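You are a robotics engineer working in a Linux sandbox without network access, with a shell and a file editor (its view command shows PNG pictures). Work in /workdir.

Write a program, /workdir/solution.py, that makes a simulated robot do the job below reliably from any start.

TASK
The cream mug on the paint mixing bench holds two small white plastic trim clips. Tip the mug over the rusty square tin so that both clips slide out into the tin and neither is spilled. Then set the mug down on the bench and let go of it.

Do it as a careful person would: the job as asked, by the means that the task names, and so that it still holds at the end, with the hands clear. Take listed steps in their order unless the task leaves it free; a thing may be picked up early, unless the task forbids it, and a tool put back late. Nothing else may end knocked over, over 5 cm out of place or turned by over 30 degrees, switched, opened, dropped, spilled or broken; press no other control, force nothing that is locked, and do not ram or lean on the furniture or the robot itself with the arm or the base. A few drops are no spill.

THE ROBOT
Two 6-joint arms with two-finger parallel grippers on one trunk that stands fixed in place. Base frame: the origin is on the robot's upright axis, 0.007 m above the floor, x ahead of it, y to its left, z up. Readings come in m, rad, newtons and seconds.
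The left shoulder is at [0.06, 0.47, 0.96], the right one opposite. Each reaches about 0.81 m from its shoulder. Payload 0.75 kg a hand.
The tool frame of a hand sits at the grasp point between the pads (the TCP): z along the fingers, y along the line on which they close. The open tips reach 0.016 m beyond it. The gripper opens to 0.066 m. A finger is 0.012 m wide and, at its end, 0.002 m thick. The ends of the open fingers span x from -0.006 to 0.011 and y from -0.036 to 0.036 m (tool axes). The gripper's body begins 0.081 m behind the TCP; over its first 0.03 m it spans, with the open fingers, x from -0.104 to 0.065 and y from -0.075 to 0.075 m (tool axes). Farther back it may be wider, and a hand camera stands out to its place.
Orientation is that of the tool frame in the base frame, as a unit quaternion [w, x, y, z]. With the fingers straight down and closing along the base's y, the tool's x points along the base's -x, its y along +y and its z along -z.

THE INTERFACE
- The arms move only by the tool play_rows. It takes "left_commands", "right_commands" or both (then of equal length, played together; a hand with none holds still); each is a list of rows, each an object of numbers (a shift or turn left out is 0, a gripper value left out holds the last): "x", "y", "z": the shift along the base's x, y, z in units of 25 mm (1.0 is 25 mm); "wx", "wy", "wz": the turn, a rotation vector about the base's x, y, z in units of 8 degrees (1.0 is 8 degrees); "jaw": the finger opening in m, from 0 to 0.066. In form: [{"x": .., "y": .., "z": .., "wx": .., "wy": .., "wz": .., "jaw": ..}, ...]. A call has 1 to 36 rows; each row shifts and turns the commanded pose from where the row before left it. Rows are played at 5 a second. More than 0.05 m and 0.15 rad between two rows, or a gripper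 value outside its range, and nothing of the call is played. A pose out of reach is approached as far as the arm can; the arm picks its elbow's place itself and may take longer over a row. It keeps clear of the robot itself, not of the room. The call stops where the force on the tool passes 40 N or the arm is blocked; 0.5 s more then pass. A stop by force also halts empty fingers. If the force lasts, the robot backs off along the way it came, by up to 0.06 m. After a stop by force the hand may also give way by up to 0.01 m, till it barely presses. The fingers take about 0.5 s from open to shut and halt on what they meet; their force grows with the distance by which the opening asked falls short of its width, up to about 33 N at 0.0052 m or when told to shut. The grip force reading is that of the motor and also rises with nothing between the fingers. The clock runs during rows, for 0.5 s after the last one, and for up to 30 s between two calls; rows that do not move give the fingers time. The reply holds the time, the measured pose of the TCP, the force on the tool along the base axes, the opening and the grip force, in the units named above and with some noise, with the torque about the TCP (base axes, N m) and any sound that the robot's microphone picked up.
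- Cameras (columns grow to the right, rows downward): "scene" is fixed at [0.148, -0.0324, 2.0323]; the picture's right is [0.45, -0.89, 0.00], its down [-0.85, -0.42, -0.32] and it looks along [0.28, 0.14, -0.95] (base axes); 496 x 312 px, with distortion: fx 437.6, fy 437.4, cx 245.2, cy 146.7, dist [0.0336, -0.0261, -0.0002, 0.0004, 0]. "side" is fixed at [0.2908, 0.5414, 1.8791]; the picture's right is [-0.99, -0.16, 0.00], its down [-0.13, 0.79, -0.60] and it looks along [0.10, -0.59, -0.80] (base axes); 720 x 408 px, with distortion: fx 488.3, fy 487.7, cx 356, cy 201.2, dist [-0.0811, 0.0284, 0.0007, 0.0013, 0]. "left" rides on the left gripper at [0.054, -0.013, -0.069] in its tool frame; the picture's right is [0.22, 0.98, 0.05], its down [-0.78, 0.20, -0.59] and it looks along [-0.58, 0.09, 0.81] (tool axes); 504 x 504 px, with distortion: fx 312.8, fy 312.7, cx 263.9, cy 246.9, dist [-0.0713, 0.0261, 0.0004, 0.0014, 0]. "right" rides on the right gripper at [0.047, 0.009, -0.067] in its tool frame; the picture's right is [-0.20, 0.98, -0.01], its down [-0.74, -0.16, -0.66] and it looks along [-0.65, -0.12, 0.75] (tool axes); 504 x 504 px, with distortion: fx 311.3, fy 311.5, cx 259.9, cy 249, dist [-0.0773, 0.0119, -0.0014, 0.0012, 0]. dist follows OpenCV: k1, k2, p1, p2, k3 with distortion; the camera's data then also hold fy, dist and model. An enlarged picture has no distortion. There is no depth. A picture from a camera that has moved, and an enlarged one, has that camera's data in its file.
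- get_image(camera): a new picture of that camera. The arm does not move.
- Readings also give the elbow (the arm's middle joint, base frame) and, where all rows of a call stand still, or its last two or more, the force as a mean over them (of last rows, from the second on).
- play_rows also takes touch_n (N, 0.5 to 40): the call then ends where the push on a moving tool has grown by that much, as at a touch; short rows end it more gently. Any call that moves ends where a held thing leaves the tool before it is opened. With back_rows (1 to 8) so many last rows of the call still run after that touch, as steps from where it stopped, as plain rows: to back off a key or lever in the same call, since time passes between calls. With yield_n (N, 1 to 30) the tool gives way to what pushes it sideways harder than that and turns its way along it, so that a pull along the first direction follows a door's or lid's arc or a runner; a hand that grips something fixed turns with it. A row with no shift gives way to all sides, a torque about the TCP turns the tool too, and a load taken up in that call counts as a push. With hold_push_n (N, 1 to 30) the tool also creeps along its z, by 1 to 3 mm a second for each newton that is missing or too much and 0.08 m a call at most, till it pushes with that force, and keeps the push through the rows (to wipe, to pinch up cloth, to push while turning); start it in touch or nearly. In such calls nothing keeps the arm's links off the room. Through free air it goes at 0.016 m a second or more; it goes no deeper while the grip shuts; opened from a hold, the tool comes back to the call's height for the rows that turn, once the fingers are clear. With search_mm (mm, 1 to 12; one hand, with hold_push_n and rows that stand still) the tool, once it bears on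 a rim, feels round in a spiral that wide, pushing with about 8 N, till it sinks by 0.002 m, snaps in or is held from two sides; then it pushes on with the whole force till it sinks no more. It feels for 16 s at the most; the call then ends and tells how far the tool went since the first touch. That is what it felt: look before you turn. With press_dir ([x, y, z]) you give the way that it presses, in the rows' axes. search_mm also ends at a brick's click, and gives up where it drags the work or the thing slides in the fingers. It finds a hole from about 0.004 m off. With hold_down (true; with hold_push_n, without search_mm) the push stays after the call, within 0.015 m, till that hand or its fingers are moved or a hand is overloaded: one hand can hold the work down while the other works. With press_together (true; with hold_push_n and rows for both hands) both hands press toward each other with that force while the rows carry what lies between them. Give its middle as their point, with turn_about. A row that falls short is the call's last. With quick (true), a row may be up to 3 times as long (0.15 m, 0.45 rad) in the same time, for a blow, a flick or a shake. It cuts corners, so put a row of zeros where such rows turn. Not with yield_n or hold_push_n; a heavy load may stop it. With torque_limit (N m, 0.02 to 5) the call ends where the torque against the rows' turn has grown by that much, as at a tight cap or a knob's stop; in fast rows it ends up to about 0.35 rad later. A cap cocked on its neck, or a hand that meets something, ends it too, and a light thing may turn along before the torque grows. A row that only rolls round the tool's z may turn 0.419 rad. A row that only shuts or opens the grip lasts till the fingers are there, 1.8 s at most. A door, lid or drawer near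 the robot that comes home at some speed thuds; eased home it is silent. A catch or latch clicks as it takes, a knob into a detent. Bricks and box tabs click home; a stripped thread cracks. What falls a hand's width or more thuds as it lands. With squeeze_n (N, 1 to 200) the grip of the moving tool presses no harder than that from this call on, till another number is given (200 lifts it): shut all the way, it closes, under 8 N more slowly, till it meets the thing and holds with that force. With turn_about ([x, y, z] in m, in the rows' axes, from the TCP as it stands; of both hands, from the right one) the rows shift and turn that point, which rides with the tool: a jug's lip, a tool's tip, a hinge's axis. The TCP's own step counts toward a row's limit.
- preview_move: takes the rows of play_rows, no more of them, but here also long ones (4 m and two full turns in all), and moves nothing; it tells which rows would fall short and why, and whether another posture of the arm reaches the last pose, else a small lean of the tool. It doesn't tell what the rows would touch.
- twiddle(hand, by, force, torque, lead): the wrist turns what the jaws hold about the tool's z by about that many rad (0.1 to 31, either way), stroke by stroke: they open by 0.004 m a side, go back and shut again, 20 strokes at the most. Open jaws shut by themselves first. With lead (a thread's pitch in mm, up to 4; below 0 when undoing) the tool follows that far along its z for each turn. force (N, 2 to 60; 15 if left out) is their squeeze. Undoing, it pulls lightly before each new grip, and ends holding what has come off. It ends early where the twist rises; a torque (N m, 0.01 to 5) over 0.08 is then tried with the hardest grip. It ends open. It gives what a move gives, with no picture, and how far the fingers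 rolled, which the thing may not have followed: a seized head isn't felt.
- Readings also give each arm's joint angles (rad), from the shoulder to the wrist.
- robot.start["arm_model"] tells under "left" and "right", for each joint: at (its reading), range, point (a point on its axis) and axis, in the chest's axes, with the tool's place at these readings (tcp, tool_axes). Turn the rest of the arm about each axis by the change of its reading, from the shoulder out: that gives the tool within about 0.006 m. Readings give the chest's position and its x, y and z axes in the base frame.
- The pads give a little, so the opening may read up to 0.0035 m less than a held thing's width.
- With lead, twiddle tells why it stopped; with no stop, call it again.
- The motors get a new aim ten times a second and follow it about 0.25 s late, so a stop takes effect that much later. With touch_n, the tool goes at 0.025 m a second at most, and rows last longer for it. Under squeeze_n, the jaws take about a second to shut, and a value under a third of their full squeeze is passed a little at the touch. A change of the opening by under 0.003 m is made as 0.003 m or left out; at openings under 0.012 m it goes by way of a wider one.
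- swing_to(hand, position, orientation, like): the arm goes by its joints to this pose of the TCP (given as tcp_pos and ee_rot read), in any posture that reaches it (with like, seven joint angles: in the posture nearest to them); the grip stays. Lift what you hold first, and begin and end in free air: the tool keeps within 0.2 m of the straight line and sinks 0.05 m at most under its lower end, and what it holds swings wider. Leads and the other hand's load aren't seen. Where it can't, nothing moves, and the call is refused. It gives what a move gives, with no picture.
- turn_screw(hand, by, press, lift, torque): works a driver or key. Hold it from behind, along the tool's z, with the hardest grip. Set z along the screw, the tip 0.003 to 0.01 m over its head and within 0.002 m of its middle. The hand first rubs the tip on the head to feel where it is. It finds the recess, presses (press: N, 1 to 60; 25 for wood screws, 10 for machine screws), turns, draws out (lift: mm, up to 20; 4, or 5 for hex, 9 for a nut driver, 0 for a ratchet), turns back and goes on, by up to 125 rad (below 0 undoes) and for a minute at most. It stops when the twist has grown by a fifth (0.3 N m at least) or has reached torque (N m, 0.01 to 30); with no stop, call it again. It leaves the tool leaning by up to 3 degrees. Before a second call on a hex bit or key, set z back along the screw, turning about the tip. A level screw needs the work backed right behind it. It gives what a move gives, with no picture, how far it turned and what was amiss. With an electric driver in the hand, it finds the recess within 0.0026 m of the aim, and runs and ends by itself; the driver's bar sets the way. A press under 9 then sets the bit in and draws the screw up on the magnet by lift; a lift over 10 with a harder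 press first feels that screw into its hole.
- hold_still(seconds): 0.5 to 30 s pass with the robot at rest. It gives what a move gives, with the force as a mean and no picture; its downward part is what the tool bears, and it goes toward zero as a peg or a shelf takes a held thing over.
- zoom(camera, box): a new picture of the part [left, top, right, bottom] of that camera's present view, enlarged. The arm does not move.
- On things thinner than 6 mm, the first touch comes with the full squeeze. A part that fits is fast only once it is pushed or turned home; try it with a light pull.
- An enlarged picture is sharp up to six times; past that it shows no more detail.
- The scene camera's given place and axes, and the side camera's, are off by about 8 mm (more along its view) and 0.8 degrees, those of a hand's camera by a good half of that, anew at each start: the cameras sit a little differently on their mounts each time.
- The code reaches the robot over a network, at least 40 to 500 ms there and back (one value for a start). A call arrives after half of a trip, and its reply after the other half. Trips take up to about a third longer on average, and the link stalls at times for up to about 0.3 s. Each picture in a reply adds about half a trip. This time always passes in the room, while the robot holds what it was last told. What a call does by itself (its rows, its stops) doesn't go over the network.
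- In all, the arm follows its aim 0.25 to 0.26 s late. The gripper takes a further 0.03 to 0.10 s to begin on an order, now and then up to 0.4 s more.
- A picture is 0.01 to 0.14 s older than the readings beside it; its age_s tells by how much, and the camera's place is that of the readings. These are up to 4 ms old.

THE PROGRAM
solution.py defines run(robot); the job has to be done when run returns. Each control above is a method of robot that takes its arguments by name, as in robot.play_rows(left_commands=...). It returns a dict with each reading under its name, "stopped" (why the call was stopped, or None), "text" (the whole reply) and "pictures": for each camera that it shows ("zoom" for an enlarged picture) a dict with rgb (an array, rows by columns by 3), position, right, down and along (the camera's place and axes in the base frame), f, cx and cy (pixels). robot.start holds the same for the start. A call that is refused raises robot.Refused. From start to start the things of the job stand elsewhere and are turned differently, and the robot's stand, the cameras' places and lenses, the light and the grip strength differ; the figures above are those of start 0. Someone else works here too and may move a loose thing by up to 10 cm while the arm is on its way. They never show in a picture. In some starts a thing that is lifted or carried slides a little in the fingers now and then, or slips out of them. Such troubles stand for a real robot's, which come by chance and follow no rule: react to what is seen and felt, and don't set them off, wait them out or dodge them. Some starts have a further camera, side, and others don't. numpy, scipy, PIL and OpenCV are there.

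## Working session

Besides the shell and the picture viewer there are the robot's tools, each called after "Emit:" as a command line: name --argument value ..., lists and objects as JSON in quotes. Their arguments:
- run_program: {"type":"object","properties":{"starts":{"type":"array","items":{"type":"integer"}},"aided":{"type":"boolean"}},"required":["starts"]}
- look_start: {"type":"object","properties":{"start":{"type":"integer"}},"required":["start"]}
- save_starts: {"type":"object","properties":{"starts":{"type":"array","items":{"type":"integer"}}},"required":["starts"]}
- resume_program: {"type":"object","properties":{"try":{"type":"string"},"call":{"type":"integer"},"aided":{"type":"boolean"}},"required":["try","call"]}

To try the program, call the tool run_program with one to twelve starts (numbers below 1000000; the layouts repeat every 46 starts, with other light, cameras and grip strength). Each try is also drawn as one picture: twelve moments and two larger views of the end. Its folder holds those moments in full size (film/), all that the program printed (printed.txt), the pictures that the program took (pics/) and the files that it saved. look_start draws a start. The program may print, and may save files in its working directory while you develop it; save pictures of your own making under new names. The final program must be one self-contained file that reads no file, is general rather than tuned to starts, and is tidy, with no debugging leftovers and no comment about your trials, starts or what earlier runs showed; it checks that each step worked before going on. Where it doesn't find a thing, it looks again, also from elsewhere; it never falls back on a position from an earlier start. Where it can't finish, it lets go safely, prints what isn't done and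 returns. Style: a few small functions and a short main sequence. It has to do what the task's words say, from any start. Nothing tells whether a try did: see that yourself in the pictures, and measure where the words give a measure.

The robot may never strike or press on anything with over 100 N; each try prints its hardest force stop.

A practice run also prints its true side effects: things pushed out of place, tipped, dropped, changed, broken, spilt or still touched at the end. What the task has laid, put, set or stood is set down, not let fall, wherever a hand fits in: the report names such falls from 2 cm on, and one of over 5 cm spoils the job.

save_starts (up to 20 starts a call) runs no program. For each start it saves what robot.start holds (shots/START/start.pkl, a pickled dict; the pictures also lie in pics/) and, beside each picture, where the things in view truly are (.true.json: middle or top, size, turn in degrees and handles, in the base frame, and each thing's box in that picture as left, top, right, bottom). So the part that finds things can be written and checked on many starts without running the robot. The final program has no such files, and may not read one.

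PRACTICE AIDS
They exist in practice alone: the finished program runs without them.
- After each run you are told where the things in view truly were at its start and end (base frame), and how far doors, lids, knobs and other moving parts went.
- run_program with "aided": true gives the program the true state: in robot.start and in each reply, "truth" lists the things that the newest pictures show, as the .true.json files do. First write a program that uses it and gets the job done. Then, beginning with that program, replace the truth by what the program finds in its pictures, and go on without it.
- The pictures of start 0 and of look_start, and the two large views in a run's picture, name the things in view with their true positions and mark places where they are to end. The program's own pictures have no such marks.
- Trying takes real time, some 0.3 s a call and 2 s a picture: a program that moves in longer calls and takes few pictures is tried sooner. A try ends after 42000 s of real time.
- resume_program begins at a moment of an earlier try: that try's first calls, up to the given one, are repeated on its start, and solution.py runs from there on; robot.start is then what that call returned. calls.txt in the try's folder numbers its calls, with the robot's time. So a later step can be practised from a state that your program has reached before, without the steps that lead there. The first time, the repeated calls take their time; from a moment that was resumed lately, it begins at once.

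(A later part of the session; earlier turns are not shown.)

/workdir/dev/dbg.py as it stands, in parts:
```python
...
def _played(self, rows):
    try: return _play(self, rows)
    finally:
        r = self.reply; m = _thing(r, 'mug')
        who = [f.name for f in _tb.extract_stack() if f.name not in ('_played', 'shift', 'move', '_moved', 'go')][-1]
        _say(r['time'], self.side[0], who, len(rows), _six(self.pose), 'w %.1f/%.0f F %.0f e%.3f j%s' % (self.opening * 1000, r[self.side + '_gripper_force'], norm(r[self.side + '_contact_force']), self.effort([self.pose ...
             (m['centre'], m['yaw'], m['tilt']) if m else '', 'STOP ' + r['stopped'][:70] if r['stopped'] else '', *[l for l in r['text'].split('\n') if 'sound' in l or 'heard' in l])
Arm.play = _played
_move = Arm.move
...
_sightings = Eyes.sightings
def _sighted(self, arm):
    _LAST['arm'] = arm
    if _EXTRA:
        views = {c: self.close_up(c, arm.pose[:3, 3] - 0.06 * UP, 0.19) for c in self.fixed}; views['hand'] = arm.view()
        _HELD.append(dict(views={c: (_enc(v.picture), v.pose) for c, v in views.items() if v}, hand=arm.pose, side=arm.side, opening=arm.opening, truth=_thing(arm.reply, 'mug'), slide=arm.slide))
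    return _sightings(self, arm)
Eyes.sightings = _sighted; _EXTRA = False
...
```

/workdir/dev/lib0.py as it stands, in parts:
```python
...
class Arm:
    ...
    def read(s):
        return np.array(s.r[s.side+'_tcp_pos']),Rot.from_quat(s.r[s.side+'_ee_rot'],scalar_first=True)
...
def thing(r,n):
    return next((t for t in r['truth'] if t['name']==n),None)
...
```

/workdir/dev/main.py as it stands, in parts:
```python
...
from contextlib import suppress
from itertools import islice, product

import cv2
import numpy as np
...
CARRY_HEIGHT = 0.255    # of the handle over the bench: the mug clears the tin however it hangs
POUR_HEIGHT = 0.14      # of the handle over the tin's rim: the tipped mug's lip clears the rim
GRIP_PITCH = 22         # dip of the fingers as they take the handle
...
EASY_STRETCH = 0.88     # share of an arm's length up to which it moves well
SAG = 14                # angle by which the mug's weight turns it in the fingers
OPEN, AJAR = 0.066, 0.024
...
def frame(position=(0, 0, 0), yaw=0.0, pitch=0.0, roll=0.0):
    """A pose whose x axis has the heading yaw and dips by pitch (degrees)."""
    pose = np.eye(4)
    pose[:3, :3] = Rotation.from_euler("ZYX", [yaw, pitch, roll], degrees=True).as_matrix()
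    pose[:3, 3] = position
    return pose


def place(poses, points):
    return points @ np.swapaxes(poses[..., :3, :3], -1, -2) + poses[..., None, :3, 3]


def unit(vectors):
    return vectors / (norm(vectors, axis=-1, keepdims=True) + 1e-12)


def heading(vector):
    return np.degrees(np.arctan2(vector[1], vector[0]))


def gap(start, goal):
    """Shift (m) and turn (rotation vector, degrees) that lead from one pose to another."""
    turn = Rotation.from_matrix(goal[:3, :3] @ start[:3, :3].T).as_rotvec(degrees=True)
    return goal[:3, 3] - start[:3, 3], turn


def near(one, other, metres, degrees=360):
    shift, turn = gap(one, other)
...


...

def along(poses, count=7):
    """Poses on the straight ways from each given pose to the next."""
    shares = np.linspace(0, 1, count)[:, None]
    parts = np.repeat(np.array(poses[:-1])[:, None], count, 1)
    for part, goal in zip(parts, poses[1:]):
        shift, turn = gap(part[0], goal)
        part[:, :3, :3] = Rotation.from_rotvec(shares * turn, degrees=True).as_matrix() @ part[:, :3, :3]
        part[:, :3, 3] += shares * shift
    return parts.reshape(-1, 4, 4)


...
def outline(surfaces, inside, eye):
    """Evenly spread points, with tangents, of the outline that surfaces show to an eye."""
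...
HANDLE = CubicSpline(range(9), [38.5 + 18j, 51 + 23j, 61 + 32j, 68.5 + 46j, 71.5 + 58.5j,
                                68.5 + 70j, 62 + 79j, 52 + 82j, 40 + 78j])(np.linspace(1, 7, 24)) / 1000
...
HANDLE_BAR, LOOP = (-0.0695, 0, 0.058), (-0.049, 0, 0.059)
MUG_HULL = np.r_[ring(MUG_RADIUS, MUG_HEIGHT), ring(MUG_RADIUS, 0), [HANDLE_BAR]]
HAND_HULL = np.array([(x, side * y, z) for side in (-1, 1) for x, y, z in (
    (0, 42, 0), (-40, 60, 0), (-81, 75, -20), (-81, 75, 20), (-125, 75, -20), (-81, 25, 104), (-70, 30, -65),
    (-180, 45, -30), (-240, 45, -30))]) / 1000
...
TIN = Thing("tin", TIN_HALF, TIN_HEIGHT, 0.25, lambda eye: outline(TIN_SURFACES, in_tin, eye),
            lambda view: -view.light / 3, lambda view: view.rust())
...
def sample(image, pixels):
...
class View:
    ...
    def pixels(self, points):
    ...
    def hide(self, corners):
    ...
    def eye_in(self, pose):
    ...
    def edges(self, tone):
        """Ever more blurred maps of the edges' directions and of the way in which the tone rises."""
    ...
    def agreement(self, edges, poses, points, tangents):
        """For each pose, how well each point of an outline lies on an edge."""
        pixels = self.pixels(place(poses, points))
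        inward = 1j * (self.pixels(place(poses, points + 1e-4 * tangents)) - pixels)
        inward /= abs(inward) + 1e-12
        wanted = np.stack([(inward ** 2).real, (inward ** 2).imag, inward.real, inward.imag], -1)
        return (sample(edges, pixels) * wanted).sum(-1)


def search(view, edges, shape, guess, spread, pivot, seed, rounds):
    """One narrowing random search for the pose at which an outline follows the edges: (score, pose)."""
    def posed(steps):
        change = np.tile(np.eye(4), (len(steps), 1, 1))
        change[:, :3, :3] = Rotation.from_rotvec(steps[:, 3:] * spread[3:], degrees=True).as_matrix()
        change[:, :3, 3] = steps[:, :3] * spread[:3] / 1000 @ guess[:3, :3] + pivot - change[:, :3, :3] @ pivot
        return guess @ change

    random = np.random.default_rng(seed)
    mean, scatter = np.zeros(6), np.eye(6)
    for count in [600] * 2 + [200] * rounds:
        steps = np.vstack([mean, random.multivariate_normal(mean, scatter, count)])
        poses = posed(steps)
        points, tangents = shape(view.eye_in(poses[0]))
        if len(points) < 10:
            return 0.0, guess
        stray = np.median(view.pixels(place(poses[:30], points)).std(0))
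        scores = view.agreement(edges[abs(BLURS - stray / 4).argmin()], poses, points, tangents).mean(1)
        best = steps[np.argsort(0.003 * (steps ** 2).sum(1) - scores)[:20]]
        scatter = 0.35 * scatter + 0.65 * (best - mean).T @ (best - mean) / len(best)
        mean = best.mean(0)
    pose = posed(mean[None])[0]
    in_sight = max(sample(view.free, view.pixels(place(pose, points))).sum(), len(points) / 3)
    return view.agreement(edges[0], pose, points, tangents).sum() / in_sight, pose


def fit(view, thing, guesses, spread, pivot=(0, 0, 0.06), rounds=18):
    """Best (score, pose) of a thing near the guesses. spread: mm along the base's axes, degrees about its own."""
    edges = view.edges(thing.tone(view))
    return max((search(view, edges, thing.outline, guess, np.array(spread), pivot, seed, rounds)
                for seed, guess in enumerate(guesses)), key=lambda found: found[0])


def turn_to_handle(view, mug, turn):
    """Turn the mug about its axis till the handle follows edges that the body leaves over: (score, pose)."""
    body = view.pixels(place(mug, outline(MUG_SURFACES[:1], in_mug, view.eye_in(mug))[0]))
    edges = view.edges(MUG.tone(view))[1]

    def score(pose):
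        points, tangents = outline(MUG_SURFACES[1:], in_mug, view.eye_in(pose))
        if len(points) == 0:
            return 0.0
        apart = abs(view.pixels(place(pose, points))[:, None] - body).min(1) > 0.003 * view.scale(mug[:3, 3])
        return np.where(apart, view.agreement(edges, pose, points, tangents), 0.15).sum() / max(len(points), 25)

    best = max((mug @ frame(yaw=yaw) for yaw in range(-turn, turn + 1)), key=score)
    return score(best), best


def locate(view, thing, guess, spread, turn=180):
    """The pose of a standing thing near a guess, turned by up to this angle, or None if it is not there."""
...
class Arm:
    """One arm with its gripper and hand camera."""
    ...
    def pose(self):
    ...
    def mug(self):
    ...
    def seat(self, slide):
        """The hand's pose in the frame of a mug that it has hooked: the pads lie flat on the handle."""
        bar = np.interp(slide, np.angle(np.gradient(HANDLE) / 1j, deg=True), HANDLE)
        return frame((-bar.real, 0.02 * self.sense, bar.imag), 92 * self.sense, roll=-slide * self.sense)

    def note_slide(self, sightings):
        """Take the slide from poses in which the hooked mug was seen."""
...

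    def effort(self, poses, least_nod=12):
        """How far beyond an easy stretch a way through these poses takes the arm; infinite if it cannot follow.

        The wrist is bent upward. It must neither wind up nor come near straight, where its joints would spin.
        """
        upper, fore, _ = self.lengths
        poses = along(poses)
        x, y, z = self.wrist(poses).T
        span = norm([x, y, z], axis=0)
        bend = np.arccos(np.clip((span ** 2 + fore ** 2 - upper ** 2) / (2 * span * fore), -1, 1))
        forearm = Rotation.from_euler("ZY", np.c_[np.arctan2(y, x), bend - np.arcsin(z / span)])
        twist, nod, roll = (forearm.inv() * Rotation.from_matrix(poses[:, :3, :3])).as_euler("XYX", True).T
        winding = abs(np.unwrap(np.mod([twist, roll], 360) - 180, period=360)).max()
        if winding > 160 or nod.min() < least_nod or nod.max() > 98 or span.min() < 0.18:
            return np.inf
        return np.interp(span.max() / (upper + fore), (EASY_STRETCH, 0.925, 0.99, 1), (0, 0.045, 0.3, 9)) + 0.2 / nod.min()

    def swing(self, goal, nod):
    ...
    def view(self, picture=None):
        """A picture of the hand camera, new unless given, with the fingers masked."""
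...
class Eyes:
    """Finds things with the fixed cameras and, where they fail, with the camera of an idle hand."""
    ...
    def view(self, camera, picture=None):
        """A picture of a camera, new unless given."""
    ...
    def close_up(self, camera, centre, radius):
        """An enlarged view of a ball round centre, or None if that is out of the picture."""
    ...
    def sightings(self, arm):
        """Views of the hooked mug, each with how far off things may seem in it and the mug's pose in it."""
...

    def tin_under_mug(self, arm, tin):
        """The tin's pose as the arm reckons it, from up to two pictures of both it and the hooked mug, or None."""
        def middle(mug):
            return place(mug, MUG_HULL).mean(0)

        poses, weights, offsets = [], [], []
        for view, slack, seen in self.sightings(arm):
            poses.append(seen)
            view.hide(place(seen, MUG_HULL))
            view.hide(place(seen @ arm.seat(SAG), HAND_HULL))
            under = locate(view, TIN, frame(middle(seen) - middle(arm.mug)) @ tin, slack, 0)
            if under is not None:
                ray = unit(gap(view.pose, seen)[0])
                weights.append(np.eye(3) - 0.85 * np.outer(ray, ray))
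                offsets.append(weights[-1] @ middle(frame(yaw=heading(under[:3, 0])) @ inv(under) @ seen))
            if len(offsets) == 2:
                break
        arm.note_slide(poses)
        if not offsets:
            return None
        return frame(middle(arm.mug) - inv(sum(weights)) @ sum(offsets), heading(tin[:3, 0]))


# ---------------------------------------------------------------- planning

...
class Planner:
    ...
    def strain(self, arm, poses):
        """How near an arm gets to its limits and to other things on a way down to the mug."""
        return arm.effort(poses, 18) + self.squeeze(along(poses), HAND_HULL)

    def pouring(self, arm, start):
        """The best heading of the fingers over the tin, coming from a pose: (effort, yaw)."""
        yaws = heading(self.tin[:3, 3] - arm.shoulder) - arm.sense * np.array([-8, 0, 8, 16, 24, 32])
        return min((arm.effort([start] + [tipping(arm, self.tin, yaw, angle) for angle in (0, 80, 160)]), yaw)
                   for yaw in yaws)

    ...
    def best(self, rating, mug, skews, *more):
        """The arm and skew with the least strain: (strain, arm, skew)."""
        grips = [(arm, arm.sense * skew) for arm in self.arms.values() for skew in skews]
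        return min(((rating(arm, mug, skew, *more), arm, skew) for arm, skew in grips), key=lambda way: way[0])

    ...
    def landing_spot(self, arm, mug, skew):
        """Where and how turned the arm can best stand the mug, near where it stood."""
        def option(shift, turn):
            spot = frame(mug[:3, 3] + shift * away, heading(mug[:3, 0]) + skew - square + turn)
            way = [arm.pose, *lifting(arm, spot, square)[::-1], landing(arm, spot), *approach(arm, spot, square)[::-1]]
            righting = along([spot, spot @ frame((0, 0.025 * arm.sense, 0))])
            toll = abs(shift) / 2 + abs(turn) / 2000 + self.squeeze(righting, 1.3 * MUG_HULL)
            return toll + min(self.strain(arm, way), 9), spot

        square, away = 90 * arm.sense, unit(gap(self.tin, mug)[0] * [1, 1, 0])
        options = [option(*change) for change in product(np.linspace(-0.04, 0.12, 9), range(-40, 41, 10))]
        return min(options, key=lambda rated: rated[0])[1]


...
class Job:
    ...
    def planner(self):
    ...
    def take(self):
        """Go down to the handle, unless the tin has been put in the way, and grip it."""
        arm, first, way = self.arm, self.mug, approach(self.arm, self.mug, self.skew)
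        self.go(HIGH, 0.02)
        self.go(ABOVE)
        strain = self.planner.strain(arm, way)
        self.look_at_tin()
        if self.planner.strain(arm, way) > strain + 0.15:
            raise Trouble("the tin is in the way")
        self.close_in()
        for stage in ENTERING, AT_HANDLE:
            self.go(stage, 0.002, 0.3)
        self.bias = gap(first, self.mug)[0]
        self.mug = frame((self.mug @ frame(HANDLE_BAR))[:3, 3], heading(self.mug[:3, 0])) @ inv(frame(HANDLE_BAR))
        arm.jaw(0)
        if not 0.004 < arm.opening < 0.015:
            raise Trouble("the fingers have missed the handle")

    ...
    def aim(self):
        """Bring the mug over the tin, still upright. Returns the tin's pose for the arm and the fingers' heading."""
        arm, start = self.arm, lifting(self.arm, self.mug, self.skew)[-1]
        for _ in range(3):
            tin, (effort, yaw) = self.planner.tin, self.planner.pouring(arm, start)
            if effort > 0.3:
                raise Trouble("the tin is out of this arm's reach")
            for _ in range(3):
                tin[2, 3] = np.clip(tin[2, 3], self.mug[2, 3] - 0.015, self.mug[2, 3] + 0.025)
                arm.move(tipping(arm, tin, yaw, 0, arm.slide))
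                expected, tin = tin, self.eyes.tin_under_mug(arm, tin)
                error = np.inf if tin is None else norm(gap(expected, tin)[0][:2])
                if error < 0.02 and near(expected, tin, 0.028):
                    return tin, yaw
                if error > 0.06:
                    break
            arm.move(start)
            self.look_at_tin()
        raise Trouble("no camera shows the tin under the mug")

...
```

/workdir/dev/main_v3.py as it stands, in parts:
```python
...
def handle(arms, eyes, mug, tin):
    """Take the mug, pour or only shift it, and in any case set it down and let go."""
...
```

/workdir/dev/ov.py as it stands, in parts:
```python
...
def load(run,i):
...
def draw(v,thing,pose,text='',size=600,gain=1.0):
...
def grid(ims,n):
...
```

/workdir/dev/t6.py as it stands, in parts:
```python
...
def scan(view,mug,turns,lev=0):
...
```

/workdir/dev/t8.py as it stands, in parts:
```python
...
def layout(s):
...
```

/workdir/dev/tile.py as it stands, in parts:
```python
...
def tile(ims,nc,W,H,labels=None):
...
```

```bash
cd /workdir && cat > dev/t21.py <<'E'
import sys; sys.path.insert(0,'dev')
from ov import *
np.set_printoptions(precision=1,suppress=True)
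ims=[]
for i,g in ((21,(447.6,80.4,884.1)),(25,(447.6,80.4,884.1)),(27,(434.2,71.1,900.6))):
    v,d=load('023_start56',i)
    s,p=fit(v,TIN,[frame(np.array(g)/1000,-34.1)]*2,(2,2,2,0,0,1)); print(s,p[:3,3]*1000,d['score'],d['guesses'][0][:3,3]*1000)
    ims+=[draw(v,TIN,d['found'],'found %.2f'%d['score'],500),draw(v,TIN,p,'known %.2f'%s,500)]
cv2.imwrite('view/a.png',grid(ims[0::2]+ims[1::2],3))
E
python3 dev/t21.py; ls runs/023_start59/pics | tail -30 | tr '\n' ' '; tail -32 runs/023_start59/calls.txt | cut -c1-100
```

```text
0.39682461456913326 [446.8  77.2 884.4] 0.2687413454740637 [451.1  76.8 888.6]
0.3752585719552996 [446.2  77.8 883.7] 0.25442203144863 [460.1  65.  881.4]
0.2374824772525662 [434.3  71.4 900.5] 0.23024427849394705 [461.7  77.3 887.1]
085_left.json 085_left.png 091_left.json 091_left.png 092_left.json 092_left.png 099_left.json 099_left.png 111_zoom.json 111_zoom.png 112_zoom.json 112_zoom.png 129_scene.json 129_scene.png 130_zoom.json 130_zoom.png 133_zoom.json 133_zoom.png 134_zoom.json 134_zoom.png 166_scene.json 166_scene.png 167_zoom.json 167_zoom.png 168_zoom.json 168_zoom.png 169_scene.json 169_scene.png 170_side.json 170_side.png 112 169.0 s zoom
113 171.3 s play_rows
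114 172.6 s play_rows
115 173.8 s play_rows
116 175.0 s play_rows
117 175.9 s play_rows
118 176.9 s play_rows
119 177.9 s play_rows
120 178.8 s play_rows
121 179.8 s play_rows
122 180.8 s play_rows
123 181.8 s play_rows
124 185.4 s play_rows
125 186.3 s play_rows
126 187.5 s play_rows
127 188.5 s play_rows
128 189.5 s play_rows
129 192.7 s play_rows
130 194.2 s play_rows
131 197.0 s play_rows
132 199.0 s play_rows
133 201.5 s play_rows
134 202.9 s play_rows
135 205.1 s play_rows
136 207.6 s play_rows
137 211.2 s swing_to
138 213.8 s play_rows
139 214.0 s get_image
140 214.6 s zoom
141 216.0 s zoom
142 217.0 s get_image
143 217.5 s get_image
```

View /workdir/view/a.png

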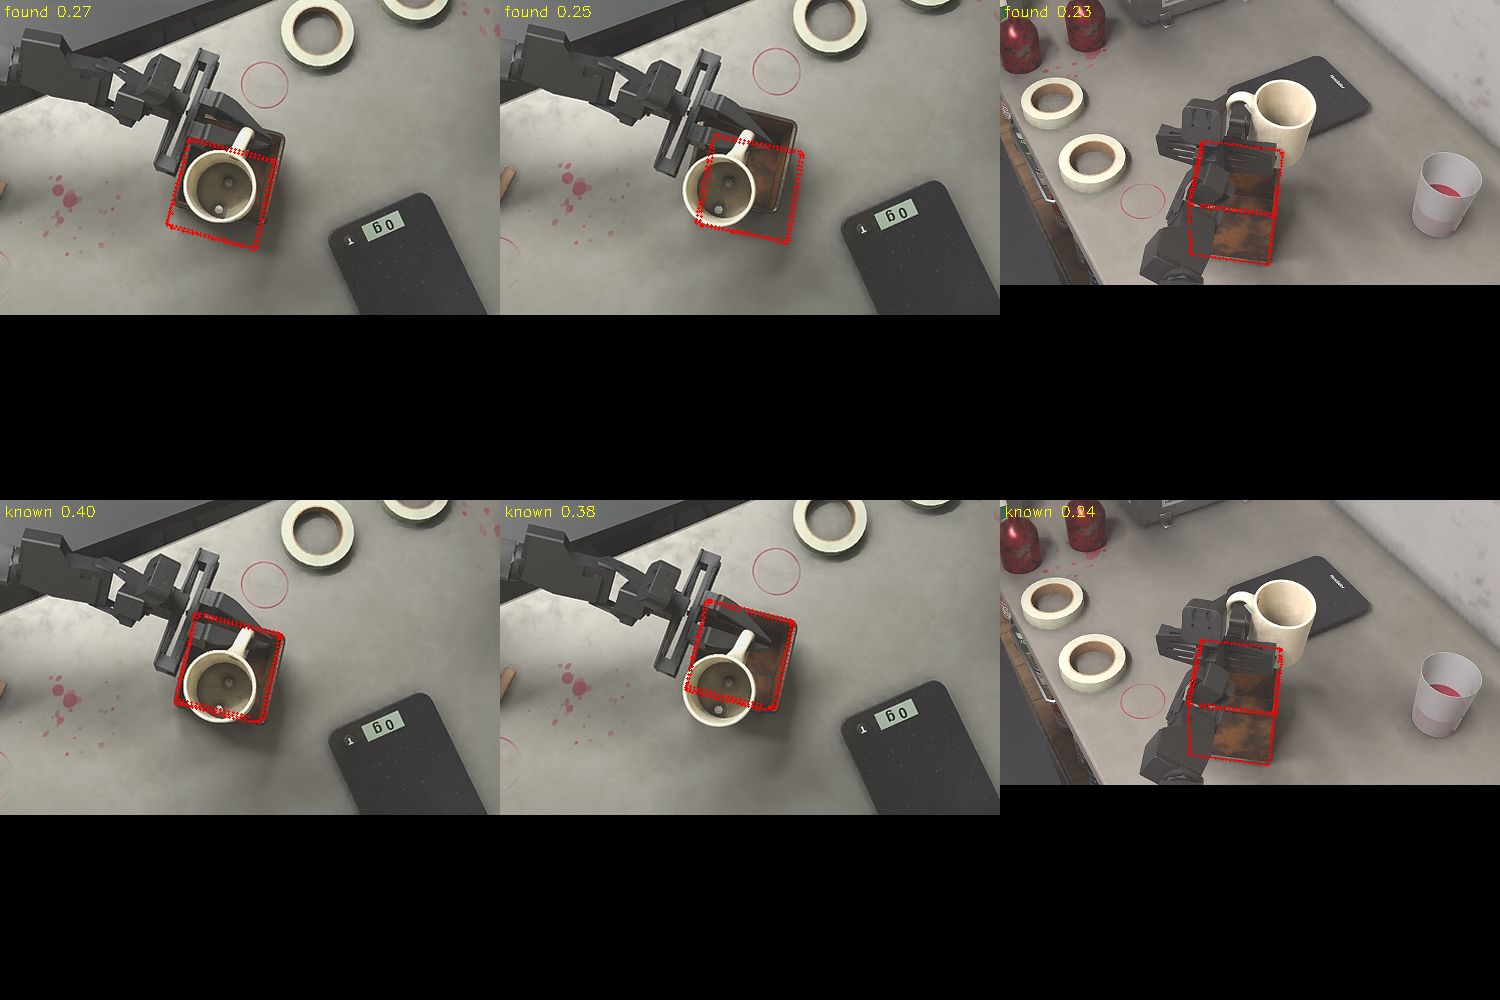

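```bash
cd /workdir && python3 - <<'E'
s=open('dev/main.py').read()
def rep(a,b):
    global s
    assert s.count(a)==1,(s.count(a),a)
    s=s.replace(a,b)
rep('''def turn_to_handle(view, mug, turn):''','''def scan(view, thing, guess):
    """The guess, shifted across the line of sight to where the thing's outline follows the edges best."""
    ray = unit(gap(view.pose, guess)[0])
    across = unit(np.cross(ray, view.pose[:3, 0]))
    shifts = np.mgrid[-0.07:0.07:0.002, -0.07:0.07:0.002].reshape(2, -1).T @ [across, np.cross(ray, across)]
    poses = np.tile(guess, (len(shifts), 1, 1))
    poses[:, :3, 3] += shifts
    scores = view.agreement(view.edges(thing.tone(view))[1], poses, *thing.outline(view.eye_in(guess)))
    return poses[scores.sum(1).argmax()]


def turn_to_handle(view, mug, turn):''')
rep('''            under = locate(view, TIN, frame(middle(seen) - middle(arm.mug)) @ tin, slack, 0)
''','''            guess = scan(view, TIN, frame(middle(seen) - middle(arm.mug)) @ tin)
            under = locate(view, TIN, guess, np.minimum(slack, 3), 0)
''')
rep("0.85 * np.outer","0.96 * np.outer")
open('dev/main.py','w').write(s)
E
cat > dev/t22.py <<'E'
"""re-fit tin under mug with scan"""
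import sys,glob,time; sys.path.insert(0,'dev')
from ov import *
from multiprocessing import Pool
np.set_printoptions(precision=0,suppress=True)
def one(r):
    run=r[5:]; D=pickle.load(open(r+'/data.pkl','rb')); o=run
    for i,d in enumerate(D):
        if d['thing']=='tin' and D[i-1]['who']=='sightings' and d['who']=='locate':
            v,d=load(run,i); t=time.time(); g=scan(v,TIN,d['guesses'][0]); t=time.time()-t
            s,p=fit(v,TIN,[g]*4,np.minimum(d['spread'],3))
            ray=unit(gap(v.pose,p)[0]); e=gap(d['found'],p)[0]; e-=ray*(e@ray)
            o+=' %s%.2f>%.2f(%.0f|%.0f)'%('H' if d['spread'][3] else '',d['score'],s,norm(e)*1000,norm(gap(d['guesses'][0],g)[0])*1000)
    return o+' %.1fs'%t
if __name__=='__main__':
    for o in Pool(2).map(one,sorted(sum([glob.glob('runs/'+a+'*') for a in sys.argv[1:]],[]))): print(o)
E
python3 dev/t22.py 022 023
```

```text
022_start12 0.47>0.47(0|14) 0.48>0.50(0|15) 0.2s
022_start14 0.42>0.41(1|17) 0.42>0.41(0|18) 0.3s
022_start15 0.50>0.51(1|10) 0.45>0.45(0|16) 0.2s
022_start16 0.36>0.36(3|23) 0.48>0.44(1|16) 0.34>0.34(0|4) 0.48>0.49(0|8) 0.44>0.44(0|20) 0.48>0.45(1|28) 0.2s
022_start17 0.26>0.22(56|56) 0.37>0.37(0|10) 0.2s
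022_start3 0.36>0.19(70|73) 0.35>0.36(0|10) 0.3s
022_start4 0.39>0.37(0|8) 0.40>0.43(0|10) 0.41>0.39(0|12) 0.43>0.44(0|8) 0.2s
022_start9 0.37>0.35(1|31) 0.43>0.44(0|16) 0.18>0.29(51|6) 0.45>0.45(0|13) H0.66>0.59(4|15) 0.2s
023_start4 0.38>0.34(0|32) 0.50>0.50(0|30) 0.38>0.33(2|8) 0.48>0.48(0|2) 0.2s
023_start46 0.33>0.19(51|43) 0.51>0.48(1|23) 0.46>0.47(0|10) 0.52>0.49(1|17) 0.2s
023_start47 0.36>0.36(1|30) 0.44>0.47(2|41) 0.35>0.35(7|12) 0.43>0.43(0|13) 0.3s
023_start48 0.41>0.40(0|6) H0.56>0.56(0|31) 0.2s
023_start51 0.39>0.37(0|22) 0.46>0.46(0|19) 0.36>0.38(5|4) 0.45>0.45(0|4) 0.2s
023_start52 0.47>0.46(0|9) 0.45>0.44(3|10) 0.2s
023_start53 0.42>0.40(0|28) 0.42>0.41(1|40) 0.41>0.40(2|10) 0.44>0.44(4|10) 0.3s
023_start54 0.52>0.52(0|16) 0.44>0.43(0|6) 0.2s
023_start56 0.27>0.26(0|34) 0.45>0.47(1|25) 0.25>0.29(3|37) 0.23>0.25(67|74) H0.73>0.71(0|27) 0.2s
023_start59 0.53>0.53(0|8) 0.41>0.40(0|13) 0.2s
023_start62 0.44>0.44(0|22) 0.38>0.33(7|21) 0.41>0.41(0|0) 0.38>0.37(0|4) 0.2s
023_start65 0.41>0.39(50|59) 0.52>0.52(0|26) 0.2s
```

```bash
cd /workdir && python3 - <<'E'
s=open('dev/main.py').read()
def rep(a,b):
    global s
    assert s.count(a)==1,(s.count(a),a)
    s=s.replace(a,b)
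rep('''        return (sample(edges, pixels) * wanted).sum(-1)
''','''        return (sample(edges, pixels) * wanted).sum(-1)

    def score(self, edges, poses, points, tangents):
        """For each pose, how well the part of an outline that is in sight lies on edges."""
        in_sight = sample(self.free, self.pixels(place(poses, points))).sum(1)
        return self.agreement(edges, poses, points, tangents).sum(1) / np.maximum(in_sight, len(points) / 3)
''')
rep('''    pose = posed(mean[None])[0]
    in_sight = max(sample(view.free, view.pixels(place(pose, points))).sum(), len(points) / 3)
    return view.agreement(edges[0], pose, points, tangents).sum() / in_sight, pose
''','''    poses = posed(mean[None])
    return view.score(edges[0], poses, points, tangents)[0], poses[0]
''')
rep('''    scores = view.agreement(view.edges(thing.tone(view))[1], poses, *thing.outline(view.eye_in(guess)))
    return poses[scores.sum(1).argmax()]
''','''    return poses[view.score(view.edges(thing.tone(view))[1], poses, *thing.outline(view.eye_in(guess))).argmax()]
''')
open('dev/main.py','w').write(s)
E
python3 dev/t22.py 022 023
```

```text
022_start12 0.47>0.47(0|14) 0.48>0.50(0|15) 0.3s
022_start14 0.42>0.41(1|17) 0.42>0.41(0|18) 0.4s
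022_start15 0.50>0.51(1|10) 0.45>0.51(6|18) 0.3s
022_start16 0.36>0.41(13|15) 0.48>0.44(1|16) 0.34>0.34(0|4) 0.48>0.49(0|8) 0.44>0.44(0|20) 0.48>0.45(1|28) 0.3s
022_start17 0.26>0.28(4|21) 0.37>0.37(0|10) 0.3s
022_start3 0.36>0.32(0|4) 0.35>0.36(0|8) 0.3s
022_start4 0.39>0.37(0|8) 0.40>0.43(0|10) 0.41>0.39(0|12) 0.43>0.44(0|8) 0.3s
022_start9 0.37>0.35(1|31) 0.43>0.44(0|16) 0.18>0.30(52|6) 0.45>0.45(0|13) H0.66>0.59(4|15) 0.2s
023_start4 0.38>0.34(0|30) 0.50>0.50(0|30) 0.38>0.36(0|6) 0.48>0.48(0|2) 0.3s
023_start46 0.33>0.32(0|10) 0.51>0.48(1|23) 0.46>0.47(0|10) 0.52>0.49(1|17) 0.3s
023_start47 0.36>0.36(1|30) 0.44>0.47(2|41) 0.35>0.35(7|12) 0.43>0.43(0|13) 0.3s
023_start48 0.41>0.40(0|6) H0.56>0.56(0|31) 0.2s
023_start51 0.39>0.37(0|22) 0.46>0.46(0|19) 0.36>0.38(5|4) 0.45>0.45(0|4) 0.4s
023_start52 0.47>0.46(0|9) 0.45>0.44(3|10) 0.3s
023_start53 0.42>0.40(0|28) 0.42>0.41(1|40) 0.41>0.40(2|10) 0.44>0.44(4|10) 0.3s
023_start54 0.52>0.52(0|16) 0.44>0.43(0|6) 0.3s
023_start56 0.27>0.43(32|2) 0.45>0.47(1|25) 0.25>0.37(41|12) 0.23>0.25(67|74) H0.73>0.71(0|27) 0.2s
023_start59 0.53>0.53(0|8) 0.41>0.40(0|13) 0.3s
023_start62 0.44>0.44(0|22) 0.38>0.33(7|21) 0.41>0.41(0|0) 0.38>0.37(0|2) 0.3s
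023_start65 0.41>0.43(0|9) 0.52>0.52(0|26) 0.2s
```

```bash
cd /workdir && cat > dev/t23.py <<'E'
"""ideal correction of fixed-camera tin vs bias"""
import sys,glob,re,pickle,json; sys.path.insert(0,'dev')
from t8 import *
np.set_printoptions(precision=0,suppress=True)
A={a.side[0]:a for a in arms}; X=[];Y=[];S=[]
for r in sorted(sum([glob.glob('runs/'+a+'*') for a in sys.argv[1:]],[])):
    s=int(r.split('start')[1]); L=layout(s%46)
    if not L: continue
    D=pickle.load(open(r+'/data.pkl','rb')); fixed=False
    for l in open(r+'/log.txt'):
        p=l.split()
        if p[0]=='fit':
            d=D[int(p[1])]
            if p[2]=='recognise': fixed=True
            if p[2]=='find_own_fingers': fixed=False
            if p[2]=='locate' and fixed:
                if p[3]=='mug': first=d['found']
                else: tin=d['found']
            if p[2]=='close_in': bias=gap(first,d['found'])[0]
            if p[2]=='sightings' and who=='aim':
                m=hand@inv(a.seat(T)); E=place(m,np.array([-0.019,0,0.0475]))[0]-c
                ideal=E-gap(L[1],tin)[0]; X.append(bias*1000);Y.append(ideal*1000);S.append(a.side[0])
                print(r[5:],a.side[0],'bias',bias*1000,'ideal',ideal*1000,'arm',E*1000,'inhand',E@hand[:3,:3]*1000,'cam',gap(L[1],tin)[0]*1000); break
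        elif p[0] not in('SEEN','LIP'):
            who=p[2]; a=A[p[1]]; v=list(map(float,p[4:10])); hand=frame(np.array(v[:3])/1000,*v[3:])
            q=re.search(r'\((\[.*\]), \S+ (\d+)\)',l)
            if q: c=np.array(eval(q.group(1))); T=float(q.group(2))
X,Y=np.array(X),np.array(Y)
for k in 0,0.5,1: print(k,'mean',(Y-k*X).mean(0),'sd',(Y-k*X).std(0))
E
python3 dev/t23.py 022 023
```

```text
022_start12 l bias [ 0.  4. -8.] ideal [-11.   7. -26.] arm [ -6.  -8. -17.] inhand [ -3. -11. -16.] cam [  5. -15.  10.]
022_start14 r bias [-4.  2.  4.] ideal [ -8. -11. -10.] arm [-22.   5.  -7.] inhand [-9. 22. -5.] cam [-14.  16.   4.]
022_start15 l bias [-13.  11.   1.] ideal [-22.  19.  -5.] arm [-17.  -1.  -3.] inhand [-17.  -3.  -1.] cam [  5. -20.   2.]
022_start16 l bias [-16.  -8.  -5.] ideal [-18. -29. -14.] arm [-13. -31. -12.] inhand [ -3. -34. -11.] cam [ 5. -1.  2.]
022_start17 r bias [  8.  -8. -29.] ideal [ -6.  -3. -25.] arm [ -6.  -0. -14.] inhand [ -4.   6. -14.] cam [ 0.  2. 11.]
022_start3 r bias [-31.   8. -20.] ideal [-28.  12. -10.] arm [-16.  11. -17.] inhand [ -2.  21. -15.] cam [12. -1. -7.]
022_start9 r bias [11. -3. 12.] ideal [  7. -16. -20.] arm [ -5. -21. -21.] inhand [-20. -12. -20.] cam [-13.  -6.  -1.]
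023_start46 l bias [-19.   3.   1.] ideal [-28.  11. -20.] arm [-12.  -3.  -8.] inhand [-11.  -8.  -7.] cam [ 16. -14.  12.]
023_start47 r bias [ 23. -31.  23.] ideal [ 10. -33. -18.] arm [  1. -16. -12.] inhand [ -6. -15. -12.] cam [-9. 17.  6.]
023_start48 l bias [ 2. -1.  6.] ideal [ -1.   2. -25.] arm [-13.  -3. -13.] inhand [-15.  -3. -11.] cam [-12.  -5.  12.]
023_start51 r bias [-4. 11. -8.] ideal [ -2.  -6. -21.] arm [ -8. -12. -14.] inhand [-15.  -5. -13.] cam [-6. -5.  7.]
023_start52 l bias [  3. -12. -12.] ideal [  3.  -5. -26.] arm [  7.   8. -10.] inhand [ -0.  11. -10.] cam [ 5. 12. 16.]
023_start53 r bias [-17.  -2.  11.] ideal [-25.  -9. -17.] arm [-11. -12. -13.] inhand [-16.  -6. -12.] cam [13. -3.  5.]
023_start54 l bias [-17. -19.  -8.] ideal [-13. -24. -22.] arm [-15. -22. -13.] inhand [  0. -26. -13.] cam [-2.  2.  9.]
023_start56 r bias [18. -9.  5.] ideal [ 13.  -9. -20.] arm [ 10. -12. -13.] inhand [ -4. -15. -14.] cam [-3. -4.  6.]
023_start59 l bias [ 17. -12. -27.] ideal [ 18. -24. -19.] arm [  4. -15. -10.] inhand [  4. -15. -10.] cam [-14.   9.   9.]
023_start62 l bias [-18. -31. -18.] ideal [ -3. -45. -11.] arm [ -8. -29. -13.] inhand [ 13. -27. -13.] cam [-5. 16. -2.]
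023_start65 l bias [-0. 13. -9.] ideal [ 11.  10. -26.] arm [ 5. -7. -8.] inhand [ 7. -5. -8.] cam [ -5. -18.  18.]
0 mean [ -6.  -8. -19.] sd [14. 17.  6.]
0.5 mean [ -4.  -6. -16.] sd [ 9. 12.  9.]
1 mean [ -3.  -4. -14.] sd [ 8.  9. 14.]
```

```bash
cd /workdir && cat > dev/t24.py <<'E'
"""seat of the mug in the hand from truth while tipping"""
import sys,glob,re,pickle,json; sys.path.insert(0,'dev')
from t8 import *
np.set_printoptions(precision=0,suppress=True)
A={a.side[0]:a for a in arms}; out=[]
for r in sorted(sum([glob.glob('runs/'+a+'*') for a in sys.argv[1:]],[])):
    rows=[]
    for l in open(r+'/log.txt'):
        p=l.split()
        if p[0] in('fit','SEEN','LIP'): continue
        who=p[2]; v=list(map(float,p[4:10])); hand=frame(np.array(v[:3])/1000,*v[3:])
        q=re.search(r'\((\[.*\]), \S+ (\d+)\)',l)
        if not q: continue
        c=np.array(eval(q.group(1))); T=float(q.group(2))
        if who=='aim': rows=[(hand,c,T)]*3; a=A[p[1]]
        if who=='pour' and rows:
            if T<rows[-1][2]-5: break
            if T<140: rows.append((hand,c,T))
    if len(rows)<5: continue
    M=np.vstack([np.c_[h[:3,1:3],np.eye(3)] for h,c,T in rows]); b=np.concatenate([c-h[:3,3]+0.02*h[:3,0] for h,c,T in rows])
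    x,res,*_=np.linalg.lstsq(M,b,rcond=None)
    sl=np.mean([T-abs(Rotation.from_matrix(h[:3,:3]).as_euler('ZYX',degrees=True)[2]) for h,c,T in rows[3:]])
    model=place(inv(a.seat(sl)),np.array([-0.019,0,0.0475]))[0]
    grip=np.array([-0.019,0,0.0475])-a.seat(sl)[:3,:3]@np.r_[-0.02,x[:2]]
    out.append((sl,'%s %s slide %.0f  hand %s model %s world(hand axes) %s grip %s res %.0f'%(r[5:],a.side[0],sl,x[:2]*1000,model*1000,x[2:]@rows[0][0][:3,:3]*1000,grip*1000,1000*np.sqrt(res[0]/len(b)))))
for _,o in sorted(out): print(o)
E
python3 dev/t24.py 021 022 023
```

```text
023_start47 r slide -1  hand [-51. -11.] model [-22. -52. -10.] world(hand axes) [ 4. 16.  6.] grip [-70.  18.  59.] res 1
022_start9 r slide -1  hand [-51. -10.] model [-22. -52. -10.] world(hand axes) [17. 19. -0.] grip [-70.  18.  58.] res 1
023_start53 r slide -0  hand [-51.  -9.] model [-22. -52. -11.] world(hand axes) [13.  8.  2.] grip [-71.  18.  57.] res 1
023_start51 r slide 2  hand [-50. -12.] model [-22. -51. -13.] world(hand axes) [11.  9. -2.] grip [-70.  18.  58.] res 1
023_start46 l slide 4  hand [ 50. -12.] model [-22.  51. -16.] world(hand axes) [ 8.  7. -1.] grip [-70. -18.  56.] res 0
021_start0 l slide 4  hand [ 51. -12.] model [-22.  51. -16.] world(hand axes) [11.  7. -1.] grip [-71. -18.  56.] res 0
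023_start56 r slide 5  hand [-50. -11.] model [-22. -50. -17.] world(hand axes) [ 2. 17.  4.] grip [-71.  18.  54.] res 0
023_start52 l slide 6  hand [ 49. -12.] model [-22.  50. -18.] world(hand axes) [ -2. -11.   0.] grip [-70. -18.  55.] res 0
023_start65 l slide 6  hand [ 49. -13.] model [-22.  50. -19.] world(hand axes) [-8.  5.  2.] grip [-70. -18.  55.] res 1
021_start9 r slide 7  hand [-50. -13.] model [-22. -50. -19.] world(hand axes) [15. 20.  2.] grip [-71.  18.  55.] res 1
023_start54 l slide 7  hand [ 50. -15.] model [-22.  49. -20.] world(hand axes) [-1. 23.  2.] grip [-71. -18.  56.] res 1
023_start48 l slide 7  hand [ 50. -15.] model [-22.  49. -20.] world(hand axes) [13. -1. -2.] grip [-71. -18.  56.] res 0
022_start15 l slide 8  hand [ 50. -14.] model [-22.  49. -21.] world(hand axes) [14.  3. -5.] grip [-71. -18.  55.] res 0
023_start59 l slide 9  hand [ 49. -14.] model [-22.  49. -22.] world(hand axes) [-5. 15.  2.] grip [-70. -18.  54.] res 1
022_start12 l slide 11  hand [ 48. -16.] model [-22.  47. -25.] world(hand axes) [3. 7. 2.] grip [-70. -18.  54.] res 1
021_start12 l slide 12  hand [ 49. -15.] model [-22.  47. -25.] world(hand axes) [5. 8. 2.] grip [-71. -18.  53.] res 1
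023_start62 l slide 12  hand [ 48. -16.] model [-22.  47. -25.] world(hand axes) [-13.  25.   4.] grip [-70. -18.  53.] res 1
022_start17 r slide 15  hand [-47. -19.] model [-22. -45. -29.] world(hand axes) [ 3. -4.  3.] grip [-70.  18.  53.] res 0
022_start3 r slide 16  hand [-47. -17.] model [-22. -44. -31.] world(hand axes) [  1. -15.  -2.] grip [-70.  18.  51.] res 0
021_start16 l slide 20  hand [ 46. -19.] model [-22.  40. -35.] world(hand axes) [-3. 27.  4.] grip [-70. -18.  50.] res 1
022_start14 r slide 21  hand [-45. -22.] model [-22. -39. -37.] world(hand axes) [  7. -18.  -8.] grip [-69.  18.  51.] res 0
022_start16 l slide 23  hand [ 45. -20.] model [-22.  37. -39.] world(hand axes) [ 4. 28. -7.] grip [-68. -18.  48.] res 2
```

```bash
cd /workdir && python3 - <<'E'
s=open('dev/main.py').read()
def rep(a,b):
    global s
    assert s.count(a)==1,(s.count(a),a)
    s=s.replace(a,b)
rep('''        """The hand's pose in the frame of a mug that it has hooked: the pads lie flat on the handle."""
        bar = np.interp(slide, np.angle(np.gradient(HANDLE) / 1j, deg=True), HANDLE)
        return frame((-bar.real, 0.02 * self.sense, bar.imag), 92 * self.sense, roll=-slide * self.sense)
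''','''        """The hand's pose in the frame of a mug that it has hooked, and whose handle has rolled on the pads."""
        grip = np.add(HANDLE_BAR, (0, 0.017 * self.sense, -0.02 * np.radians(slide)))
        return frame(grip, 92 * self.sense, roll=-slide * self.sense)
''')
rep("POUR_HEIGHT = 0.14 ","POUR_HEIGHT = 0.13 ")
rep("SAG = 14 ","SAG = 11 ")
rep("self.bias = gap(first, self.mug)[0]\n","self.bias = gap(first, self.mug)[0] * [1, 1, 0]\n")
rep('''                tin[2, 3] = np.clip(tin[2, 3], self.mug[2, 3] - 0.015, self.mug[2, 3] + 0.025)
''','')
rep('''                error = np.inf if tin is None else norm(gap(expected, tin)[0][:2])
                if error < 0.02 and near(expected, tin, 0.028):
                    return tin, yaw
                if error > 0.06:
                    break
''','''                if tin is None or not near(expected, tin, 0.05):
                    break
                tin[2, 3] = max(tin[2, 3], self.tin[2, 3] - 0.015)
                if near(expected, tin, 0.02):
                    return tin, yaw
''')
rep('''    shifts = np.mgrid[-0.07:0.07:0.002, -0.07:0.07:0.002].reshape(2, -1).T @ [across, np.cross(ray, across)]
    poses = np.tile(guess, (len(shifts), 1, 1))
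    poses[:, :3, 3] += shifts
    return poses[view.score(view.edges(thing.tone(view))[1], poses, *thing.outline(view.eye_in(guess))).argmax()]
''','''    shifts = np.mgrid[-0.11:0.11:0.002, -0.11:0.11:0.002].reshape(2, -1).T @ [across, np.cross(ray, across)]
    poses = np.tile(guess, (len(shifts), 1, 1))
    poses[:, :3, 3] += shifts
    scores = view.score(view.edges(thing.tone(view))[1], poses, *thing.outline(view.eye_in(guess)))
    return poses[np.argmax(scores - np.interp(norm(shifts, axis=1), (0.02, 0.05), (0, 0.07)))]
''')
rep('''def along(poses, count=7):''','''def crossing(lines):
    """The point that best suits points which may be off along their lines of sight: (misfit, point)."""
    points = [point for point, _ in lines]
    weights = [np.eye(3) - 0.9 * np.outer(ray, ray) for _, ray in lines]
    best = inv(sum(weights)) @ sum(weight @ point for weight, point in zip(weights, points))
    return np.sqrt(sum(miss @ weight @ miss for weight, miss in zip(weights, points - best))), best


def along(poses, count=7):''')
a=s.index('    def tin_under_mug('); b=s.index('# ---------------------------------------------------------------- planning')
s=s[:a]+'''    def tin_under_mug(self, arm, tin):
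        """The tin's pose as the arm reckons it, from pictures of both it and the hooked mug; None if they disagree."""
        def middle(mug):
            return place(mug, MUG_HULL).mean(0)

        poses, lines, misfit = [], [], np.inf
        for view, slack, seen in self.sightings(arm):
            poses.append(seen)
            view.hide(place(seen, MUG_HULL))
            view.hide(place(seen @ arm.seat(SAG), HAND_HULL))
            guess = scan(view, TIN, frame(middle(seen) - middle(arm.mug)) @ tin)
            under = locate(view, TIN, guess, np.minimum(slack, 3), 0)
            if under is not None:
                line = middle(frame(yaw=heading(under[:3, 0])) @ inv(under) @ seen), unit(gap(view.pose, seen)[0])
                pairs = [(line, other) for other in lines] or [(line,)]
                misfit, offset = min(map(crossing, pairs), key=itemgetter(0))
                if lines and misfit < 0.016:
                    break
                lines.append(line)
        arm.note_slide(poses)
        return frame(middle(arm.mug) - offset, heading(tin[:3, 0])) if misfit < 0.016 else None


'''+s[b:]
rep("from itertools import islice, product\n","from itertools import islice, product\nfrom operator import itemgetter\n")
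s=s.replace("key=lambda found: found[0]","key=itemgetter(0)").replace("key=lambda way: way[0]","key=itemgetter(0)").replace("key=lambda rated: rated[0]","key=itemgetter(0)")
open('dev/main.py','w').write(s)
d=open('dev/dbg.py').read()
d=d.replace('''Arm.play = _played''','''        if _EXTRA and any(f.name == 'let_go' for f in _tb.extract_stack()) and self.opening < 0.04 and self.opening > 0.002:
            for c in _LAST['eyes'].fixed: _LAST['eyes'].close_up(c, self.pose[:3, 3], 0.09)
            self.view()
Arm.play = _played
_init = Eyes.__init__
def _made(self, *a): _init(self, *a); _LAST['eyes'] = self; self.fixed = [c for c in self.fixed if c not in _BLIND]
Eyes.__init__ = _made; _BLIND = []''')
a=d.index("    if _EXTRA:\n        views"); b=d.index("    return _sightings(self, arm)")
d=d[:a]+d[b:]
open('dev/dbg.py','w').write(d)
E
python3 dev/t22.py 022 023 | cut -c1-200
```

```text
022_start12 0.47>0.47(0|14) 0.48>0.50(0|15) 0.7s
022_start14 0.42>0.41(1|17) 0.42>0.41(0|18) 0.8s
022_start15 0.50>0.51(1|10) 0.45>0.51(6|18) 0.7s
022_start16 0.36>0.41(13|15) 0.48>0.44(1|16) 0.34>0.34(0|4) 0.48>0.49(0|8) 0.44>0.44(0|20) 0.48>0.45(1|28) 0.7s
022_start17 0.26>0.28(4|21) 0.37>0.37(0|10) 0.6s
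022_start3 0.36>0.32(0|4) 0.35>0.36(0|8) 0.7s
022_start4 0.39>0.37(0|8) 0.40>0.43(0|10) 0.41>0.39(0|12) 0.43>0.44(0|8) 0.7s
022_start9 0.37>0.35(1|31) 0.43>0.44(0|16) 0.18>0.30(52|6) 0.45>0.45(0|13) H0.66>0.59(4|15) 0.6s
023_start4 0.38>0.34(0|30) 0.50>0.50(0|30) 0.38>0.36(0|6) 0.48>0.48(0|2) 0.6s
023_start46 0.33>0.32(0|10) 0.51>0.48(1|20) 0.46>0.47(0|10) 0.52>0.49(1|17) 0.5s
023_start47 0.36>0.36(1|30) 0.44>0.47(2|41) 0.35>0.35(7|12) 0.43>0.43(0|13) 0.7s
023_start48 0.41>0.40(0|6) H0.56>0.56(0|31) 0.4s
023_start51 0.39>0.37(0|22) 0.46>0.46(0|19) 0.36>0.38(5|4) 0.45>0.45(0|4) 0.7s
023_start52 0.47>0.46(0|9) 0.45>0.44(3|10) 0.7s
023_start53 0.42>0.40(0|28) 0.42>0.41(1|40) 0.41>0.40(2|10) 0.44>0.44(4|10) 0.7s
023_start54 0.52>0.52(0|16) 0.44>0.43(0|6) 0.6s
023_start56 0.27>0.43(32|2) 0.45>0.47(1|25) 0.25>0.37(41|12) 0.23>0.26(70|81) H0.73>0.71(0|27) 0.5s
023_start59 0.53>0.53(0|8) 0.41>0.40(0|13) 0.7s
023_start62 0.44>0.44(5|20) 0.38>0.33(7|21) 0.41>0.41(0|0) 0.38>0.37(0|2) 0.7s
023_start65 0.41>0.43(0|9) 0.52>0.52(0|26) 0.6s
```

```bash
cd /workdir && python3 -c "
import pickle,numpy as np
s=pickle.load(open('shots/0/start.pkl','rb'))
print(np.degrees(s['arm_model']['right']['range']).round())"; cat runs/02[23]*/log.txt | grep -E " (aim|pour|land|sink) " | grep -o "j-\?[0-9]*,-\?[0-9]*,-\?[0-9]*" | tr -d j | awk -F, '{print $2}' | sort -n | uniq -c | sed -n '1,4p;$p' ; grep -c . /dev/null; grep -H -E " (aim|pour|land|sink) " runs/02[23]*/log.txt | grep -E ",-(1[0-3]|[0-9])," | cut -c1-150
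```

```text
[[-175.  175.]
 [-104.   70.]
 [   0.    0.]
 [   2.  178.]
 [-175.  175.]
 [-105.  126.]
 [-175.  175.]]
      5 -98
      2 -88
      2 -85
      3 -82
      2 -14
0
```

```bash
cd /workdir && python3 - <<'E'
s=open('dev/main.py').read()
def rep(a,b):
    global s
    assert s.count(a)==1,(s.count(a),a)
    s=s.replace(a,b)
rep("def effort(self, poses, least_nod=12):","def effort(self, poses, nods):")
rep("nod.min() < least_nod or nod.max() > 98","nod.min() < nods[0] or nod.max() > nods[1]")
rep('''        return np.interp(span.max() / (upper + fore), (EASY_STRETCH, 0.925, 0.99, 1), (0, 0.045, 0.3, 9)) + 0.2 / nod.min()
''','''        stretch = span.max() / (upper + fore)
        return np.interp(stretch, (EASY_STRETCH, 0.925, 0.99, 1), (0, 0.045, 0.3, 9)) + 0.2 / nod.min()
''')
rep("The wrist is bent upward. It must neither wind up nor come near straight, where its joints would spin.","The wrist must not wind up, and has to stay bent upward within the range nods: near straight it would spin.")
rep("arm.effort(poses, 18)","arm.effort(poses, (18, 98))")
rep('''    def pouring(self, arm, start):''','''    def pouring(self, arm, start, nods=(12, 98)):''')
rep("for angle in (0, 80, 160)]), yaw)","for angle in (0, 80, 160)], nods), yaw)")
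rep("self.planner.pouring(arm, start)","self.planner.pouring(arm, start, (7, 110))")
open('dev/main.py','w').write(s)
E
sed -i 's/self.effort(\[self.pose\]\*2)/self.effort([self.pose]*2,(12,98))/' dev/dbg.py
cat dev/main.py dev/dbg.py > solution.py; echo "_EXTRA = True" >> solution.py; python3 dev/t11.py | cut -c1-170
```

```text
 0 r 1.525  76| l 1.028 -76| right skew 0 0.018 spot [-0.06  0.01] turn 45 lit 0.000 tin 0.154 then left -69 0.012 pour 0.005 off 16 land 0.00 turn 21 0.007 2.0s
 1 r 0.017  62| l inf -62| right skew 62 pour 0.007 off -24 land 0.00 turn -28 0.007 0.5s
 2 r 9.029  76| l 0.090 -62| left skew -12 0.013 spot [0. 0.] turn 15 lit 0.000 tin 0.338 then left -69 0.014 pour 0.006 off 8 land 0.00 turn 21 0.011 0.7s
 3[[0.69, -0.24]] r 0.295  62| l 2.721 -90| right skew 0 0.025 spot [-0.06 -0.02] turn 0 lit 0.000 tin 0.162 then right 69 0.028 pour 0.021 off 0 land 0.00 turn -21 0.007

 5 r 0.017  76| l 1.066 -83| right skew 76 pour 0.006 off -32 land 0.00 turn -14 0.008 0.5s
 6 r 9.016  69| l 0.727 -76| right skew 0 0.007 spot [-0.06  0.03] turn 30 lit 0.000 tin 0.247 then left -69 0.020 pour 0.010 off 0 land 0.04 turn 31 0.034 2.4s
 7 r 0.013  69| l 0.548 -83| right skew 69 pour 0.006 off -32 land -0.02 turn -21 0.007 0.5s
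 8 r 9.018  69| l 0.453 -62| right skew 0 0.007 spot [-0.03  0.  ] turn 15 lit 0.000 tin 0.236 then left -76 0.022 pour 0.008 off 0 land 0.04 turn 14 0.024 0.8s
 9 r 0.019  76| l 1.003 -69| right skew 76 pour 0.007 off -24 land -0.02 turn -14 0.008 0.5s
10 r 0.015  69| l 0.986 -90| right skew 69 pour 0.008 off -16 land -0.04 turn -21 0.007 0.5s
11 r 0.013  69| l 0.440 -76| right skew 69 pour 0.006 off -32 land 0.00 turn -21 0.008 0.5s
12 r 9.017  69| l 0.017 -69| left skew -69 pour 0.007 off 0 land 0.04 turn 21 0.009 0.5s
13 r inf  62| l 0.412 -62| left skew -12 0.013 spot [-0.06  0.  ] turn -0 lit 0.000 tin 0.205 then left -69 0.014 pour 0.007 off 8 land 0.00 turn 21 0.008 1.9s
14 r 0.013  69| l 0.698 -69| right skew 69 pour 0.007 off -24 land 0.00 turn -21 0.008 0.5s
15[[0.66, -0.25]] r 1.109  76| l 9.084 -76| right skew 0 0.010 spot [-0.13  0.07] turn -15 lit 0.000 tin 0.271 then left -69 0.016 pour 0.007 off 8 land 0.04 turn 21 0.00
16 r 0.065  69| l 1.805 -62| right skew 69 pour 0.057 off -8 land -0.02 turn -21 0.017 0.5s
17 r 0.017  69| l 0.589 -90| right skew 69 pour 0.011 off -8 land 0.00 turn -21 0.007 0.5s
18 r 0.014  69| l 1.253 -83| right skew 69 pour 0.007 off -24 land 0.00 turn -21 0.007 0.5s
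19 r 9.023  76| l 0.995 -62| right skew 12 0.013 spot [-0.06 -0.02] turn 30 lit 0.000 tin 0.168 then left -62 0.017 pour 0.006 off 0 land 0.00 turn 28 0.007 2.2s
```

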